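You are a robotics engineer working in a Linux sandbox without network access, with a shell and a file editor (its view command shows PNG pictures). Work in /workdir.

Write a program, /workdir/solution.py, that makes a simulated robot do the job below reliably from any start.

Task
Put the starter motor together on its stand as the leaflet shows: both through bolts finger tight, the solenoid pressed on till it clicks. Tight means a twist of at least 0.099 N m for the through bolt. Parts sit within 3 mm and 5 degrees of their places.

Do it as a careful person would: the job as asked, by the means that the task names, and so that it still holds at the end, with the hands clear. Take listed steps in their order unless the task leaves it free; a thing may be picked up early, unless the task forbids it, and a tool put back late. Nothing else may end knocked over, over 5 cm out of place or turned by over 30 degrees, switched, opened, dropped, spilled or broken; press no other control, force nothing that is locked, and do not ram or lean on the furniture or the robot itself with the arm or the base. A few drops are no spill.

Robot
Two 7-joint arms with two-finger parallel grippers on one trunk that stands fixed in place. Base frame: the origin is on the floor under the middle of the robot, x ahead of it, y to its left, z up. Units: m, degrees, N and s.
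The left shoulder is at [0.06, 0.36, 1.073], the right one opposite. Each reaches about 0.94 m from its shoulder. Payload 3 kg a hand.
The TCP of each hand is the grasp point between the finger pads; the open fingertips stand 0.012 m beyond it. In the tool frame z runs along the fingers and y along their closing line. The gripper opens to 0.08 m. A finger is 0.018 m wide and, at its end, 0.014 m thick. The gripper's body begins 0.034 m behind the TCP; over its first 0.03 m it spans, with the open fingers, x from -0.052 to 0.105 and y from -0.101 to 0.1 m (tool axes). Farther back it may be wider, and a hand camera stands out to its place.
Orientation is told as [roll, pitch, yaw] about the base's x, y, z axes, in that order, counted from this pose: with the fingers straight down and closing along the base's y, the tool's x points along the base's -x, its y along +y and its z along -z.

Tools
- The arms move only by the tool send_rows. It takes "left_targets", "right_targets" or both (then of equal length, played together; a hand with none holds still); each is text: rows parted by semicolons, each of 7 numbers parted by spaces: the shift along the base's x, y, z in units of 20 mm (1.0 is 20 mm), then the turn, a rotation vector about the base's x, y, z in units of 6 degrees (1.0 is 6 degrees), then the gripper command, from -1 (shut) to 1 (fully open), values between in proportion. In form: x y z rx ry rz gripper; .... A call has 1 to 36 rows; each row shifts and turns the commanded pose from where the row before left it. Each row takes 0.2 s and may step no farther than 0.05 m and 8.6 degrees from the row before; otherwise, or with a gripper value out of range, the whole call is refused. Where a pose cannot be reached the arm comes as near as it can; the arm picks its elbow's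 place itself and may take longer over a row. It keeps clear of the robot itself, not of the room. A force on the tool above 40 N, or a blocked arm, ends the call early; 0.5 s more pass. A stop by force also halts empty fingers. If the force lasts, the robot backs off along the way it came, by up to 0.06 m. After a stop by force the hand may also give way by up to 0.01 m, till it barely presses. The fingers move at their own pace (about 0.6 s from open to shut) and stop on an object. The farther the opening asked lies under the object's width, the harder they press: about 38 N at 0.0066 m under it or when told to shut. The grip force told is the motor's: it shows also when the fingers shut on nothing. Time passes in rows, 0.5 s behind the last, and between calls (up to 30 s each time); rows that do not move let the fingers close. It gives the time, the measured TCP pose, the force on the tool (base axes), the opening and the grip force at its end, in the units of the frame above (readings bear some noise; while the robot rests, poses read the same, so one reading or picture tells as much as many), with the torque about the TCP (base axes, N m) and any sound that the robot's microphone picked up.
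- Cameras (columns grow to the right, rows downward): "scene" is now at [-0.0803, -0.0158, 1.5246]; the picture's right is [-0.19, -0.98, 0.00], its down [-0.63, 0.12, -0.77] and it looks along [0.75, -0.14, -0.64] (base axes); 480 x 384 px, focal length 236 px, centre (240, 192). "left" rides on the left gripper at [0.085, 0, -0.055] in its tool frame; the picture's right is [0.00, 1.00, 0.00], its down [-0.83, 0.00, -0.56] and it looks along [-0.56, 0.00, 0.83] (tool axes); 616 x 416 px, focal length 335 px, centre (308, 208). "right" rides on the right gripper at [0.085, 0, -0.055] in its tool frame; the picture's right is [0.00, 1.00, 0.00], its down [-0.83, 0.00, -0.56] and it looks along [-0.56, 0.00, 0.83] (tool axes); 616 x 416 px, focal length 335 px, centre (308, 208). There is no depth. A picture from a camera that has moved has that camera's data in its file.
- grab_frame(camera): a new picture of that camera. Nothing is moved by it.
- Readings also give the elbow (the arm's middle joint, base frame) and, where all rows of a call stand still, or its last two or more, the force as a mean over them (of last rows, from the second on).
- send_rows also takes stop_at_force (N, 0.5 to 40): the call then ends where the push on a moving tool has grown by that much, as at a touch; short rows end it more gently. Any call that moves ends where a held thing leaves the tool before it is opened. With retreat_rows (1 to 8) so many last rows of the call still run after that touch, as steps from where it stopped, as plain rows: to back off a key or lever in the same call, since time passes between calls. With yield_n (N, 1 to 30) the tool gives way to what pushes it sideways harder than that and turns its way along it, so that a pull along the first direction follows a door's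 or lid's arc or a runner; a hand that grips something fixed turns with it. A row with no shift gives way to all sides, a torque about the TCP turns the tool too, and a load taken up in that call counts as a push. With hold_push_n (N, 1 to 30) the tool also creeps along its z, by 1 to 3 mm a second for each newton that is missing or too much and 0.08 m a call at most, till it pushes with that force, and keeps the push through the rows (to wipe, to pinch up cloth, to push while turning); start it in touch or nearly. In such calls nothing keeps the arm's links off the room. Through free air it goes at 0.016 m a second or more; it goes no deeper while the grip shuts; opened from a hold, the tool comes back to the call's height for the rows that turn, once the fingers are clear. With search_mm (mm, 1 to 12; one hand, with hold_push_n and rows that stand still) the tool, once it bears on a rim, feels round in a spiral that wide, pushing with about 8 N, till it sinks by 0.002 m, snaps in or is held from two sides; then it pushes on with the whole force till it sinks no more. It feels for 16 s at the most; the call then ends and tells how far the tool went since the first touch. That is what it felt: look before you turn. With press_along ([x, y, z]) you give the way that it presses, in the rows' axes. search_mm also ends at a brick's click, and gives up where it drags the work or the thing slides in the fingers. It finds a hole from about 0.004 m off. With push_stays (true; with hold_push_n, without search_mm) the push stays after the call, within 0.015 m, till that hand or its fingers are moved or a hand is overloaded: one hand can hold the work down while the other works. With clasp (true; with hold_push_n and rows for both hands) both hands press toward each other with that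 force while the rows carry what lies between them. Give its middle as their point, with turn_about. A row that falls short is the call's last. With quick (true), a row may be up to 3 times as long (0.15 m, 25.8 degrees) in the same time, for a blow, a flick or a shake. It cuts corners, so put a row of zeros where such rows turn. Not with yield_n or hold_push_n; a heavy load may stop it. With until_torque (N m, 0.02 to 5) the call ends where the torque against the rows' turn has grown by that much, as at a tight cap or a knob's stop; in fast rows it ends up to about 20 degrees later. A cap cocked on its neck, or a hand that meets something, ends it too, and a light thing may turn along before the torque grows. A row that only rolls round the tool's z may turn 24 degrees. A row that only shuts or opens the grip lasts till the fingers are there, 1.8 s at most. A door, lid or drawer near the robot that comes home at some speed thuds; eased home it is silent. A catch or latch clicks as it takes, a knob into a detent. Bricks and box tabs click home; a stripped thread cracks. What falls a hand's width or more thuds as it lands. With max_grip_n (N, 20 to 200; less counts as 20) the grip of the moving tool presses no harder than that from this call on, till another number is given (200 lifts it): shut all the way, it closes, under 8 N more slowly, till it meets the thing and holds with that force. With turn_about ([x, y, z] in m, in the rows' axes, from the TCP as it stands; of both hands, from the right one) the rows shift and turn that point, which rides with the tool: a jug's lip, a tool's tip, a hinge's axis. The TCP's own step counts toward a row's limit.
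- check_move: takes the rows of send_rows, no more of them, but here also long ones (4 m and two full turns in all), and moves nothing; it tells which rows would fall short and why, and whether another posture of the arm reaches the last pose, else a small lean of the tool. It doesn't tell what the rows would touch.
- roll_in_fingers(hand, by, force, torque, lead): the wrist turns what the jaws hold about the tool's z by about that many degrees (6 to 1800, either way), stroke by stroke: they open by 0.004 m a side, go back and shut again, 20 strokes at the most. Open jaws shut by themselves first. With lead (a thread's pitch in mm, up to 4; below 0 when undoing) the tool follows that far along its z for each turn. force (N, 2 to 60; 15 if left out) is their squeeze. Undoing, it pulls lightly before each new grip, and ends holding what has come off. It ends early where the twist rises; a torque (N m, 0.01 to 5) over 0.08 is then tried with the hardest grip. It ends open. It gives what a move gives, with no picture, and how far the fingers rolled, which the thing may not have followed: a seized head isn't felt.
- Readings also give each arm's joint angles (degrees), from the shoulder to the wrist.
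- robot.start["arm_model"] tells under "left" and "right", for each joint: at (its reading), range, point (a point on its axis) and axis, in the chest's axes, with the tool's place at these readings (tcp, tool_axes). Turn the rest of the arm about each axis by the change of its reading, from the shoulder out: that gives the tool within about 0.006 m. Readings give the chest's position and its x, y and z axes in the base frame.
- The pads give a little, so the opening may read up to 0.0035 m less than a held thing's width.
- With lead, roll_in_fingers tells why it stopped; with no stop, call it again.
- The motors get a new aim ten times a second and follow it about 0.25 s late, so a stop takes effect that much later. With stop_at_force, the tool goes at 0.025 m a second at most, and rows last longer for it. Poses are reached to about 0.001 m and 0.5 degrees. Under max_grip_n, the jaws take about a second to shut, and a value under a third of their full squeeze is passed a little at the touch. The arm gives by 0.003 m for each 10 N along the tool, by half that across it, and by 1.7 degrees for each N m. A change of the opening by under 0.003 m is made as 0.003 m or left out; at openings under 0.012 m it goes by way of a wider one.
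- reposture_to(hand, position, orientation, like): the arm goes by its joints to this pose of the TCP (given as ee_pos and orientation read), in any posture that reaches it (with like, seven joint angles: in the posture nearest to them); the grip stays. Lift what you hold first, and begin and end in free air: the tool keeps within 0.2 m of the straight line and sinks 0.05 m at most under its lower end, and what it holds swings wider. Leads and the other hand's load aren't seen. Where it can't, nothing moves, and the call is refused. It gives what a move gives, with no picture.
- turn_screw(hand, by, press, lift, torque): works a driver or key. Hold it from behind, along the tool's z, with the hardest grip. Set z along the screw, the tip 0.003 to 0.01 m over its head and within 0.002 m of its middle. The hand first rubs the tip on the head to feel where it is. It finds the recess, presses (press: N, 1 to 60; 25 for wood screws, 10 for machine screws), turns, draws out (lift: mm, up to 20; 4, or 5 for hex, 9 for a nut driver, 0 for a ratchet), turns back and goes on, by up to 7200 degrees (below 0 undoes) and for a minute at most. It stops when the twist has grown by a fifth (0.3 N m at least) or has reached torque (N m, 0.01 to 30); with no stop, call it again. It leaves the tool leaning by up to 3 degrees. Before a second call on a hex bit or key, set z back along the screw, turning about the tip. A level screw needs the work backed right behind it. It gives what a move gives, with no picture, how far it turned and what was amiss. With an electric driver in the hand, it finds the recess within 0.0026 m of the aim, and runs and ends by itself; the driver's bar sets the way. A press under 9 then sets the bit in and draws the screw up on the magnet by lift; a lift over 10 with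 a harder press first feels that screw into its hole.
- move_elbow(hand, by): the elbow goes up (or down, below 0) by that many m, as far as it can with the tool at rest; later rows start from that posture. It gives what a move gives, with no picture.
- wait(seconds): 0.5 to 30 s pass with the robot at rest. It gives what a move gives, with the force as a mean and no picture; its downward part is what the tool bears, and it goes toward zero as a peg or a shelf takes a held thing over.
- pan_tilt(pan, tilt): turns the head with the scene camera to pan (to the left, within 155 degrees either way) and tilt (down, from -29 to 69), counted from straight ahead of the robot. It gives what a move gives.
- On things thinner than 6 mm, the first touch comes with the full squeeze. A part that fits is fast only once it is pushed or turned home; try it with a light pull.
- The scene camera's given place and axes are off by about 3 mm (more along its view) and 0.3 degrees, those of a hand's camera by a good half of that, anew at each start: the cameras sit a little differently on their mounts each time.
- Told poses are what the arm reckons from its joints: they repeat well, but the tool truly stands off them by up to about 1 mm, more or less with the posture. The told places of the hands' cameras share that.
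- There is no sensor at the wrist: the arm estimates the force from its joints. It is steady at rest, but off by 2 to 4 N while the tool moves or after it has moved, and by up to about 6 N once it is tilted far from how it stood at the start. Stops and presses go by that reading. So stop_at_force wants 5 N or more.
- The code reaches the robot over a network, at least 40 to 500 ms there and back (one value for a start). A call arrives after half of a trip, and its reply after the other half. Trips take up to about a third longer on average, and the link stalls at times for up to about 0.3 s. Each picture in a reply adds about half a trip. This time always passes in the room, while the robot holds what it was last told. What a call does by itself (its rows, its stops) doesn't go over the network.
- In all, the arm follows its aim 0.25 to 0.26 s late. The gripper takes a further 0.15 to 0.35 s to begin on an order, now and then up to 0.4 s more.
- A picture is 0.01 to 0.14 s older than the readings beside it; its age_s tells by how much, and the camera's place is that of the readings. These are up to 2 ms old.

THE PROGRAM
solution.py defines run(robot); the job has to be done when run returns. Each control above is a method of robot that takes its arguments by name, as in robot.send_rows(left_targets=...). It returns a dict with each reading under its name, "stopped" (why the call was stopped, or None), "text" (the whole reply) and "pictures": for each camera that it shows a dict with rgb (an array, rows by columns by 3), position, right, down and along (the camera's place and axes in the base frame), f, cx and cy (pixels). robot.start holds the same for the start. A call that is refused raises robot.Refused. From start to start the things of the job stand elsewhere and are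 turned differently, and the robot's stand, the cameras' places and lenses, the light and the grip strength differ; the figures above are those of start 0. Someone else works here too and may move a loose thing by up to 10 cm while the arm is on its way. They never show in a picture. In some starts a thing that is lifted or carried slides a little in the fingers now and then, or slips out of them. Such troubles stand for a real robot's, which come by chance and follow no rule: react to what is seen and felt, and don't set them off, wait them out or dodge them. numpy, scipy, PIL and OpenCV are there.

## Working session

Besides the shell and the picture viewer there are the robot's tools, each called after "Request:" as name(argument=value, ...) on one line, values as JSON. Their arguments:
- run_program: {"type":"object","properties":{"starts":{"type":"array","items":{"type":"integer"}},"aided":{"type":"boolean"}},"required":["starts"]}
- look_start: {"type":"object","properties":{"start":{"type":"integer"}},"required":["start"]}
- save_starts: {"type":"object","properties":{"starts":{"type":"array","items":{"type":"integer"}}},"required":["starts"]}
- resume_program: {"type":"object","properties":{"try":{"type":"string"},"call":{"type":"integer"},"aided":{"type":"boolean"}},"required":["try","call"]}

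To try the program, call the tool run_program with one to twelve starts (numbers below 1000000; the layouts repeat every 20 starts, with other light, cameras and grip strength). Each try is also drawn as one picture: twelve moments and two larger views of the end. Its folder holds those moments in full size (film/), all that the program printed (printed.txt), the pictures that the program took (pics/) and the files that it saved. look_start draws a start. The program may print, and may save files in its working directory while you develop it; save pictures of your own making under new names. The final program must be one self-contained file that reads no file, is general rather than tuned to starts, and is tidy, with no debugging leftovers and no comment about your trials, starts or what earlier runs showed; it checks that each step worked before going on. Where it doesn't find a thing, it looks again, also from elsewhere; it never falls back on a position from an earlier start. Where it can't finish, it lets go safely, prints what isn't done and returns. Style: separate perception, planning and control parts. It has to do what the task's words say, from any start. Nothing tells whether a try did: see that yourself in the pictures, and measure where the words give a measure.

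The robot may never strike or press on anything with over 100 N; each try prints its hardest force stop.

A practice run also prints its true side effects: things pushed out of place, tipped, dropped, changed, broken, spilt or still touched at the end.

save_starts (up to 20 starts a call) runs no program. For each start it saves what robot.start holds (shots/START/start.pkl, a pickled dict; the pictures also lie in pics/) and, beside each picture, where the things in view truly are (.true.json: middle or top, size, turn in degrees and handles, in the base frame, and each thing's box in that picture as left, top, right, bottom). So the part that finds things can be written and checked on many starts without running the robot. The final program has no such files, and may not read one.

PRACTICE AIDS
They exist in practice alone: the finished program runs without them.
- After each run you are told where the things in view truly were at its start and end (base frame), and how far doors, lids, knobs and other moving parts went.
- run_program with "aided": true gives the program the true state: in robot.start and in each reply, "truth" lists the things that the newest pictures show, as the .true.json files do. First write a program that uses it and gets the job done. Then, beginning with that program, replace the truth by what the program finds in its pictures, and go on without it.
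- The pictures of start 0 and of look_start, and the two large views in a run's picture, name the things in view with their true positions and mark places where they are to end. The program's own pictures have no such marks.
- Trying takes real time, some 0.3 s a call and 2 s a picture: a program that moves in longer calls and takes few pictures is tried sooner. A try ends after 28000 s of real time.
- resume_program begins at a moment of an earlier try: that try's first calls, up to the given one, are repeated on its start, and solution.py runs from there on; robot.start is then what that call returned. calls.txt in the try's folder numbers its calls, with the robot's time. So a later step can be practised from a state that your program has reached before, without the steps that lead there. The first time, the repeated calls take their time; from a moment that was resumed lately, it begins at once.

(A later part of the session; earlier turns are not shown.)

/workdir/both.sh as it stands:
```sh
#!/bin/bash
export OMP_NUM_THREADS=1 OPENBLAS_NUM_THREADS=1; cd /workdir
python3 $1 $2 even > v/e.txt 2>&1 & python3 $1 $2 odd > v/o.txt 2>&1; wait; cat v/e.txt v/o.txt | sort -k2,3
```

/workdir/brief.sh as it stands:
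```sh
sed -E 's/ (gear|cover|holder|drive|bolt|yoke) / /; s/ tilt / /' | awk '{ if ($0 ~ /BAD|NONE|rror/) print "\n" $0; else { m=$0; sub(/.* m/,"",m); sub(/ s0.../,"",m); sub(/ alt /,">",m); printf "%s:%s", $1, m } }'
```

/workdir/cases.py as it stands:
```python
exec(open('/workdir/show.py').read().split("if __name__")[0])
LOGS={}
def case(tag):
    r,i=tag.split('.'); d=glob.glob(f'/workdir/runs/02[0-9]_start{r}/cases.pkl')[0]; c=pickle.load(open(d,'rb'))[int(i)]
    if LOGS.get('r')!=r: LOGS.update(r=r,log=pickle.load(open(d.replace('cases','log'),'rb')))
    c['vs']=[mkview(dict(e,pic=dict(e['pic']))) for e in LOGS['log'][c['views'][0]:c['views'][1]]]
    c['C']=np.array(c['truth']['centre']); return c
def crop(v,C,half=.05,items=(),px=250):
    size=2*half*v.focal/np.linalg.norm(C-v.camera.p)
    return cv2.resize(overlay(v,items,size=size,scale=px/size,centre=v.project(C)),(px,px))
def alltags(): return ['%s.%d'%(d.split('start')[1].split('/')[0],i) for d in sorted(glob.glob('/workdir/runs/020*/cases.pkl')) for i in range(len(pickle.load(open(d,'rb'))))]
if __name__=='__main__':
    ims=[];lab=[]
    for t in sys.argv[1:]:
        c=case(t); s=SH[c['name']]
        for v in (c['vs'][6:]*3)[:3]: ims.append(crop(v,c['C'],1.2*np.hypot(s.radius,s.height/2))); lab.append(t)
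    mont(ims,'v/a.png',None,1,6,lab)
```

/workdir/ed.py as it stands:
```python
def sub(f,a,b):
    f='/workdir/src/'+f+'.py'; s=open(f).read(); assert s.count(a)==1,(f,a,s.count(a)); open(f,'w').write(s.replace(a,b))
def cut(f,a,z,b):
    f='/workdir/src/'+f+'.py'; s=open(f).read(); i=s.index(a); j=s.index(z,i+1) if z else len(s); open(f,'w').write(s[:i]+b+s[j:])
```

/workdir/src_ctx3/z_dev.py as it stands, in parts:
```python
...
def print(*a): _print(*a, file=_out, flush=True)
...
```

```bash
cd /workdir && grep -hE "NOT SE" runs/01[78]*/out.txt | sort | uniq -c; grep -h -B2 "NOT SE" runs/01[78]*/out.txt | cut -c1-170 | head -20; python3 - <<'E'
import glob,re,numpy as np
S={}
for f in glob.glob('runs/01[78]*/out.txt'):
    for l in open(f):
        m=re.match(r'  fit \d+ (\w+) (.*) moved \[(.*?)\] \[(.*?)\] sup ([\d.]+)',l)
        if m: S.setdefault((m[1],m[2]),[]).append((float(m[5]),float(m[3].split()[2])))
for tag in ('hover','held','base','seated','head'):
    print(tag,'; '.join('%s %.2f/%.2f'%(k[1][:10],min(a for a,_ in v),np.median([a for a,_ in v]))+(' z%.1f..%.1f'%(min(b for _,b in v),max(b for _,b in v)) if tag=='seated' else '') for k,v in S.items() if k[0]==tag))
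E
```

```text
hover pinion dri 0.04/0.77; ring gear 0.09/0.89; planet car 0.26/0.81; planet gea 0.51/0.59; field yoke 0.54/0.78; solenoid 0.52/0.56; gear cover 0.67/0.74; armature 0.44/0.60; brush hold 0.22/0.69; end cover 0.76/0.80; through bo 0.57/0.71; solenoid p 0.54/0.64
held pinion dri 0.71/0.82; ring gear 0.66/0.77; planet car 0.62/0.71; planet gea 0.47/0.64; gear cover 0.54/0.64; armature 0.54/0.63; field yoke 0.56/0.77; brush hold 0.46/0.68; end cover 0.53/0.62; through bo 0.66/0.79; solenoid p 0.57/0.63; solenoid 0.55/0.58
base nose housi 0.54/0.81; ring gear 0.59/0.81; planet car 0.43/0.66; gear cover 0.53/0.82; field yoke 0.67/0.77; brush hold 0.56/0.68; end cover 0.70/0.78
seated pinion dri 0.58/0.71 z-0.6..0.1; ring gear 0.73/0.82 z0.1..0.6; planet car 0.50/0.70 z0.4..2.0; planet gea 0.33/0.56 z-2.2..2.0; gear cover 0.67/0.74 z-1.2..0.1; armature 0.56/0.64 z0.0..0.4; field yoke 0.70/0.82 z-0.3..0.6; brush hold 0.60/0.69 z-0.1..0.3; end cover 0.71/0.76 z-1.0..0.3; through bo 0.63/0.70 z-0.4..2.1; solenoid p 0.65/0.70 z-0.2..0.2; solenoid 0.53/0.61 z-0.9..-0.5
head through bo 0.72/0.79
```

```bash
cd /workdir; ls; wc -l src/*; cat build.sh; cat ed.py
```

```text
body.py
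both.sh
brief.sh
build.sh
cases.py
data.py
dev.py
dropdata.py
ed.py
fingcal.py
fitparts.py
handview.py
lib0.py
mont.py
pics
prof.py
resume.py
rimfit.py
runs
shots
show.py
solution.py
src
src_ctx3
start0
summ.sh
t1.py
t10.py
t11.py
t2.py
t2b.py
t3.py
t4.py
t5.py
t6.py
t7.py
t8.py
t9.py
v
  104 src/a_geometry.py
  128 src/b_shapes.py
  129 src/b_tparts.py
  519 src/c_perception.py
  233 src/d_planning.py
  145 src/e_control.py
  399 src/f_job.py
   66 src/z_dev.py
 1723 total
#!/bin/bash
cd /workdir
if [ "$1" = final ]; then cat src/[a-y]_*.py | grep -v '#DEV' > solution.py; else cat src/[a-z]_*.py > solution.py; fi
python3 -c "import ast;ast.parse(open('solution.py').read())"
def sub(f,a,b):
    f='/workdir/src/'+f+'.py'; s=open(f).read(); assert s.count(a)==1,(f,a,s.count(a)); open(f,'w').write(s.replace(a,b))
def cut(f,a,z,b):
    f='/workdir/src/'+f+'.py'; s=open(f).read(); i=s.index(a); j=s.index(z,i+1) if z else len(s); open(f,'w').write(s[:i]+b+s[j:])
```

```bash
cd /workdir; cat src/a_geometry.py src/b_shapes.py src/b_tparts.py
```

```text
"""Assembles the starter motor on its stand, in the order of the leaflet.

The file has five parts: geometry, part models, perception, planning and
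control, followed by the job that ties them together. Lengths are in metres
and angles in degrees, except that the part drawings are in millimetres.
"""
from dataclasses import dataclass, replace
from functools import cached_property
from itertools import product

import cv2
import numpy as np
from scipy.spatial.transform import Rotation

# =============================================================================
# Geometry
# =============================================================================

MM = 0.001
UP = np.array([0.0, 0.0, 1.0])
TOOL_DOWN = np.diag([-1.0, 1.0, -1.0])


def rotation(vector):
    """Rotation matrix of a rotation vector given in degrees."""
    return Rotation.from_rotvec(np.asarray(vector, float), degrees=True).as_matrix()


def rotation_vector(matrix):
    return Rotation.from_matrix(matrix).as_rotvec(degrees=True)


def about_z(angle):
    return rotation(UP * angle)


def unit(vector):
    return vector / np.maximum(np.linalg.norm(vector, axis=-1, keepdims=True), 1e-12)


def wrap(angle, period=360.0):
    return (angle + period / 2) % period - period / 2


def bearing(vector):
    return float(np.degrees(np.arctan2(vector[1], vector[0])))


def flat_distance(a, b):
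    return float(np.hypot(a[0] - b[0], a[1] - b[1]))


def circle(radius, height, count):
    angles = 2 * np.pi * np.arange(count) / count
    return np.stack([radius * np.cos(angles), radius * np.sin(angles), np.full(count, height)], -1)


def tipping(axis):
    """The smallest rotation that takes the vertical to `axis`."""
    axis = unit(np.asarray(axis, float))
    return rotation(unit(np.cross(UP, axis)) * np.degrees(np.arccos(np.clip(axis[2], -1.0, 1.0))))


def tool_attitude(heading, lean):
    """Tool axes with the camera looking toward `heading` and the fingers leaning that way."""
    return about_z(heading) @ rotation([0.0, -lean, 0.0]) @ TOOL_DOWN


class Pose:
    """A rigid placement: origin `p` and axes `R`."""

    def __init__(self, p=(0.0, 0.0, 0.0), R=None):
        self.p = np.array(p, float)
        self.R = np.eye(3) if R is None else np.array(R, float)

    def __matmul__(self, other):
        return Pose(self.apply(other.p), self.R @ other.R)

    def inverse(self):
        return Pose(-self.p @ self.R, self.R.T)

    def apply(self, points):
        return np.asarray(points) @ self.R.T + self.p

    def local(self, points):
        return (np.asarray(points) - self.p) @ self.R

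    def shifted(self, offset):
        return Pose(self.p + offset, self.R)

    def raised(self, height):
        return self.shifted(UP * height)

    @property
    def yaw(self):
        return bearing([self.R[0, 0] + self.R[1, 1], self.R[1, 0] - self.R[0, 1]])

    @property
    def tilt(self):
        return float(np.degrees(np.arccos(np.clip(self.R[2, 2], -1.0, 1.0))))


def upright(p, yaw=0.0):
    return Pose(p, about_z(yaw))


# =============================================================================
# Part models
# =============================================================================

class Shape:
    """A solid made of turned bodies with parallel axes.

    Each body is (x, y, profile) in mm. A profile lists (radius, height) from
    the bottom, up the outside and down the bore; a corner with a third entry
    is one that does not show as a clean edge. `lines` are further straight
    edges, each given by its two ends. `period` is the turn after which the
    solid looks the same; 0 for a round one.
    """

    def __init__(self, *bodies, lines=(), period=0.0):
        faces, rims = [], []
        for x, y, profile in bodies:
            for a, b in zip(profile, profile[1:] + profile[:1]):
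                if a[0] > 0 or b[0] > 0:
                    faces.append((x, y, a[0], a[1], b[0], b[1] + (0.02 if a[1] == b[1] else 0.0)))
                if a[0] > 0 and len(a) == 2:
                    rims.append((x, y, a[0], a[1]))
        self.bodies, self.lines, self.period = bodies, MM * np.reshape(lines, (-1, 2, 3)), period
        self.faces, self.rims = MM * np.array(faces), MM * np.array(rims)
        self.height = float(self.faces[:, 3].max())
        self.radius = float((np.hypot(self.faces[:, 0], self.faces[:, 1]) + self.faces[:, 2]).max())
        self.middle = UP * (self.height + self.faces[:, 3].min()) / 2

    def edges(self, eye, spacing):
        """Points and tangents along all rims and along the outlines seen from `eye`."""
        points, tangents = [], []
        for x, y, radius, z in self.rims:
            angles = np.linspace(0, 2 * np.pi, max(6, int(2 * np.pi * radius / spacing)), endpoint=False)
            cos, sin, zero = np.cos(angles), np.sin(angles), 0 * angles
            points.append(np.stack([x + radius * cos, y + radius * sin, z + zero], -1))
            tangents.append(np.stack([-sin, cos, zero], -1))
        for start, end in self.lines:
            count = max(2, int(np.linalg.norm(end - start) / spacing))
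            points.append(start + (np.arange(count)[:, None] + 0.5) / count * (end - start))
            tangents.append(np.tile(unit(end - start), (count, 1)))
        for x, y, r0, z0, r1, z1 in self.faces[self.faces[:, 5] - self.faces[:, 3] > 2.9 * MM]:
            ratio = (r0 + (r1 - r0) * (eye[2] - z0) / (z1 - z0)) / max(np.hypot(eye[0] - x, eye[1] - y), MM)
            if abs(ratio) < 1:
                foreshortening = np.linalg.norm(unit(eye - [x, y, z0])[:2])
                count = max(1, int((z1 - z0) * foreshortening / spacing))
                share = (np.arange(count)[:, None] + 0.5) / count
                for side in (-1, 1):
                    angle = np.arctan2(eye[1] - y, eye[0] - x) + side * np.arccos(ratio)
                    outward = np.array([np.cos(angle), np.sin(angle), 0.0])
                    low, high = [x, y, z0] + r0 * outward, [x, y, z1] + r1 * outward
                    points.append(low + share * (high - low))
                    tangents.append(np.tile(unit(high - low), (count, 1)))
        return np.concatenate(points), np.concatenate(tangents)

    @cached_property
    def outlines(self):
        """Points just inside and just outside the main body's outline, counted from its middle.

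        They are seen from the side of the x axis, at every fifth degree from the top down.
        """
        body, table = Shape(self.bodies[0]), []
        for angle in np.arange(0.0, 180.1, 5.0):
            eye = self.middle + rotation([0.0, angle, 0.0]) @ UP * 0.25
            points, tangents = body.edges(eye, self.radius / 20)
            across = 1.6 * MM * unit(np.cross(tangents, points - eye))
            first, second = (body.hides(2 * (points + side * across) - eye, eye) for side in (1, -1))
            inward = across * np.where(first, 1, -1)[:, None]
            pairs = np.stack([points + inward, points - inward])[:, first != second]
            table.append(pairs[:, np.linspace(0, pairs.shape[1] - 1, 40).astype(int)] - self.middle)
        return np.array(table)

    def spots(self, count):
        """Points spread evenly over the solid, a little under its skin."""
        x, y, r0, z0, r1, z1 = self.faces.T
        areas = np.cumsum((r0 + r1) * np.hypot(r1 - r0, z1 - z0))
        serial = np.arange(count) + 0.5
        face = np.searchsorted(areas, serial / count * areas[-1])
        share, angle = serial * 0.7549 % 1, serial * 2.39996
        radius = np.maximum(r0[face] + share * (r1 - r0)[face] - 1.5 * MM, 0.0)
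        points = np.stack([x[face] + radius * np.cos(angle), y[face] + radius * np.sin(angle),
                           z0[face] + share * (z1 - z0)[face]], -1)
        return self.middle + (points - self.middle) * [1.0, 1.0, 0.9]

    def circles(self, count=12):
        """For each face, points round its two ends."""
        angles = 2 * np.pi * np.arange(count) / count
        return np.array([[[x + r * np.cos(a), y + r * np.sin(a), z] for r, z in ((r0, z0), (r1, z1)) for a in angles]
                         for x, y, r0, z0, r1, z1 in self.faces])

    def hits(self, starts, directions):
        """Distance along each ray to each face; infinite where the ray misses it."""
        x, y, r0, z0, r1, z1 = self.faces.T
        slope = (r1 - r0) / (z1 - z0)
        px, py, pz = starts[:, :1] - x, starts[:, 1:2] - y, starts[:, 2:] - z0
        dx, dy, dz = directions[:, :1], directions[:, 1:2], directions[:, 2:]
        radius = r0 + slope * pz
        a = dx * dx + dy * dy - (slope * dz) ** 2
        b = px * dx + py * dy - radius * slope * dz
        square = b * b - a * (px * px + py * py - radius * radius)
        root = np.sqrt(np.maximum(square, 0.0))
        nearest = np.full(square.shape, np.inf)
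        for sign in (-1, 1):
            t = (sign * root - b) / np.where(np.abs(a) < 1e-12, 1e-12, a)
            share = (pz + t * dz) / (z1 - z0)
            valid = (square > 0) & (t > 0.5 * MM) & (share >= 0) & (share <= 1)
            nearest = np.where(valid, np.minimum(t, nearest), nearest)
        return nearest

    def hides(self, points, eye):
        """Which points the solid hides from `eye`."""
        return np.isfinite(self.hits(points, unit(eye - points))).any(-1)


SOFT = "no clean edge"
PIN_CIRCLE = 14.25
BOLT_CIRCLE = 41.0
SOLENOID_OFFSET = -58.0


def around(radius, count, profile):
    angles = 2 * np.pi * np.arange(count) / count
    return [(radius * np.cos(a), radius * np.sin(a), profile) for a in angles]


def repeated(count, *lines):
    return [np.array(line) @ about_z(360.0 * i / count) for i in range(count) for line in lines]


MAIN_BORE = (0, 0, [(34, -30, SOFT), (34, 4), (31.7, 4), (30.5, 2.5), (30.5, -0.9), (22.9, -0.9), (20.8, -2.9),
                    (20.8, -30, SOFT)])
HOUSING_BORE = Shape(MAIN_BORE)
HOUSING = Shape(
    MAIN_BORE,
    (0, SOLENOID_OFFSET, [(26, -34, SOFT), (26, 4), (23.7, 4), (22.5, 2.5), (22.5, -1), (6, -1), (4.5, -2.6),
                          (4.5, -34, SOFT)]),
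    *around(BOLT_CIRCLE, 2, [(8.5, -34, SOFT), (8.5, 4), (5.5, 4), (3.1, 1.8), (3.1, -34, SOFT)]), period=360)

LUGS = Shape(*[(x, y, [(0, -40), (13, -40), (13, -24), (0, -24)]) for x, y in ((47, 27), (-47, 27), (36, 18), (-36, 18))])

PINION = Shape((0, 0, [(12, 0, SOFT), (12, 14, SOFT), (18.3, 14), (19.8, 16), (19.8, 32.2), (18.3, 34), (13, 34),
                       (13, 46), (8.7, 46), (6.4, 44), (6.4, 0)]))

RING = Shape((0, 0, [(30, 1), (30, 24.5), (22, 24.5, SOFT), (22, 4.8, SOFT), (8.2, 4.8), (6.5, 3.4), (6.5, 0)]))

CARRIER = Shape((0, 0, [(0, 0), (6, 0, SOFT), (6, 73, SOFT), (20.75, 73), (20.75, 77), (0, 77)]),
                *around(PIN_CIRCLE, 3, [(0, 77), (2.75, 77), (2.75, 88, SOFT), (1.3, 91), (0, 91)]), period=120)

PLANET = Shape((0, 0, [(8.8, 0), (8.8, 13), (3.05, 13), (3.05, 0, SOFT)]))

GEAR_COVER = Shape((0, 0, [(33.5, 0), (33.5, 10.3), (31.7, 10.3), (30.5, 8.6), (30.5, 6.5), (11, 6.5), (11, 18.5),
                           (8, 18.5), (6.3, 16.6), (6.3, 0, SOFT)]))

ARMATURE = Shape((0, 0, [(0, 0), (5.5, 0, SOFT), (5.5, 28, SOFT), (17, 28, SOFT), (21, 36, SOFT), (22.9, 38), (22.9, 70),
                         (21, 70, SOFT), (16, 77.5, SOFT), (12.7, 77.5), (12.7, 94), (4.5, 94), (4.5, 103.2),
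                         (2.9, 105.5), (0, 105.5)]))

YOKE = Shape((0, 0, [(30, 1.6), (30, 67.6), (26.8, 68.2), (26.8, 0, SOFT)]))

BRUSH_HOLDER = Shape((0, 0, [(23.5, 0), (23.5, 4, SOFT), (30, 4), (30, 7), (23, 7), (23, 16), (13.5, 16),
                             (13.5, 0, SOFT)]),
                     lines=repeated(4, [(14.5, 5, 16.3), (22, 5, 16.3)], [(14.5, -5, 16.3), (22, -5, 16.3)]), period=90)

END_COVER = Shape((0, 0, [(26.4, 0), (30, 0), (30, 20), (11, 20), (11, 28.7), (9, 30.5), (0, 30.5), (0, 15), (24.5, 15, SOFT),
                          (24.5, 2)]),
                  *around(BOLT_CIRCLE, 2, [(8.5, 7), (8.5, 23), (4.9, 23), (3.3, 21.3), (3.3, 7, SOFT)]), period=180)

HEAD_PROFILE = [(7.85, 124.1), (7.85, 125.8), *[(6.4, z, SOFT) for z in (125.8, 128, 130.5, 133, 135)], (0, 135)]
HEXAGON = repeated(6, [(-3.75, 6.5, 135), (3.75, 6.5, 135)], [(7.5, 0, 127), (7.5, 0, 134)])
BOLT = Shape((0, 0, [(0, 0), (1.5, 0, SOFT), (2.5, 1.2), (2.5, 18), (2.5, 124.1, SOFT), *HEAD_PROFILE]),
             lines=HEXAGON, period=60)
BOLT_HEAD_ONLY = Shape((0, 0, [(0, 124.1), *HEAD_PROFILE]), lines=HEXAGON, period=60)
BOLT_HEAD, BOLT_THREAD = 130 * MM, 18 * MM
THREAD_PITCH, THREAD_TRAVEL = 1.0 * MM, 5.1 * MM

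PLUNGER = Shape((0, 0, [(0, 0), (3.5, 0, SOFT), (3.5, 15, SOFT), (10, 15), (10, 47.5), (8, 49.7), (0, 49.7)]))

SOLENOID = Shape((0, 0, [(12.3, 0), (21.8, 1.5), (21.8, 49), (20.9, 49, SOFT), (20.9, 59.4), (18, 63), (0, 63), (0, 36),
                         (10.5, 36, SOFT), (10.5, 2, SOFT)]),
                 *around(11, 2, [(0, 63), (5.6, 63, SOFT), (5.6, 66), (3.7, 66, SOFT), (3.7, 74.4), (0, 74.4)]), period=180)


# Colours as (warmth, hue, brightness) against the table's blue, with their tolerances.
TABLE_BLUE = ((0.0, 0.0, 0.0), (0.14, 0.08, 0.8))
STAND_RED = ((1.4, 0.36, -0.8), (0.45, 0.14, 0.9))
BRASS = ((1.2, -0.2, -0.5), (0.42, 0.11, 0.9))
BROWN = ((1.15, 0.02, -0.5), (0.35, 0.09, 0.8))
COPPER = ((1.45, 0.12, -0.8), (0.5, 0.12, 0.8))
CREAM = ((0.56, -0.05, 0.45), (0.2, 0.06, 0.45))
ALUMINIUM = ((0.46, 0.01, 0.1), (0.18, 0.06, 0.55))
BLACK = ((0.42, 0.03, -1.2), (0.32, 0.09, 0.6))
OLIVE = ((0.65, -0.1, -0.5), (0.28, 0.08, 0.5))

COLOURS = {HOUSING: [ALUMINIUM], PINION: [BLACK, ALUMINIUM], RING: [CREAM], CARRIER: [BLACK, ALUMINIUM],
           PLANET: [BRASS], GEAR_COVER: [BRASS], ARMATURE: [BLACK, COPPER, ALUMINIUM], YOKE: [BLACK],
           BRUSH_HOLDER: [BROWN, BRASS], END_COVER: [ALUMINIUM], BOLT: [BRASS, OLIVE], PLUNGER: [ALUMINIUM],
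           SOLENOID: [BLACK, OLIVE, BRASS, COPPER]}


RACK_FLOOR = 5 * MM


def rack_shape(depth):
    """The piece of wooden rack round a part that stands so deep in it."""
    return Shape((0, 0, [(0, -RACK_FLOOR / MM), (30, -RACK_FLOOR / MM), (30, depth / MM), (0, depth / MM)]))


def rack_under(part):
    return Part("rack", rack_shape(part.rack), pose=upright(part.pose.p), installed=True)


@dataclass(eq=False)
class Part:
    """One piece of the motor: how it is gripped, where it belongs and where it is.

    `width` is what the jaws close on and `tips` the height on the part of the
    fingers' lowest point. `seat` is the place of its foot in the frame of its
    `base`, and `entry` the height over that place at which it first meets
    anything. A part that the fingers cannot follow into its bore is let go
    `short` of its seat. A `keyed` part has to be turned as in the leaflet.
    """
    name: str
    shape: Shape
    width: float = 0.0
    tips: float = 0.0
    base: "Part" = None
    seat: tuple = (0.0, 0.0, 0.0)
    entry: float = 0.0
    short: float = 0.0
    keyed: bool = False
    rack: float = 0.0
    pose: Pose = None
    installed: bool = False


def leaflet():
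    """The housing and the parts that go on it, in the leaflet's order."""
    def part(name, shape, base, width, tips, seat, entry, short=0.0, rack=0.0, keyed=False):
        return Part(name, shape, MM * width, MM * tips, base, MM * np.array(seat, float), MM * entry, MM * short,
                    keyed, MM * rack)

    housing = Part("nose housing", HOUSING, installed=True)
    pinion = part("pinion drive", PINION, housing, 26, 39.5, (0, 0, -48), 52, short=14)
    ring = part("ring gear", RING, housing, 60, 11, (0, 0, -1), 5)
    carrier = part("planet carrier", CARRIER, ring, 41.5, 71.5, (0, 0, -68.2), 93, short=22.5, rack=30, keyed=True)
    planets = [part("planet gear", PLANET, carrier, 17, 8, (x, y, 77), 16, short=9) for x, y, _ in around(PIN_CIRCLE, 3, ())]
    gear_cover = part("gear cover", GEAR_COVER, ring, 22, 11.3, (0, 0, 21), 5)
    armature = part("armature", ARMATURE, gear_cover, 25.4, 79.5, (0, 0, -9.7), 29, rack=30)
    yoke = part("field yoke", YOKE, gear_cover, 60, 54, (0, 0, 5.3), 90)
    brushes = part("brush holder", BRUSH_HOLDER, yoke, 46, 8.5, (0, 0, 64.4), 26, keyed=True)
    end_cover = part("end cover", END_COVER, brushes, 22, 21.5, (0, 0, 7), 18, keyed=True)
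    bolts = [part("through bolt", BOLT, end_cover, 13, 127, (x, 0, -96), 120, short=2, rack=15) for x in (BOLT_CIRCLE, -BOLT_CIRCLE)]
    plunger = part("solenoid plunger", PLUNGER, housing, 20, 32, (0, SOLENOID_OFFSET, -17), 22, rack=15)
    solenoid = part("solenoid", SOLENOID, housing, 42, 42, (0, SOLENOID_OFFSET, -1), 37, keyed=True)
    return housing, [pinion, ring, carrier, *planets, gear_cover, armature, yoke, brushes, end_cover, *bolts,
                     plunger, solenoid]
```

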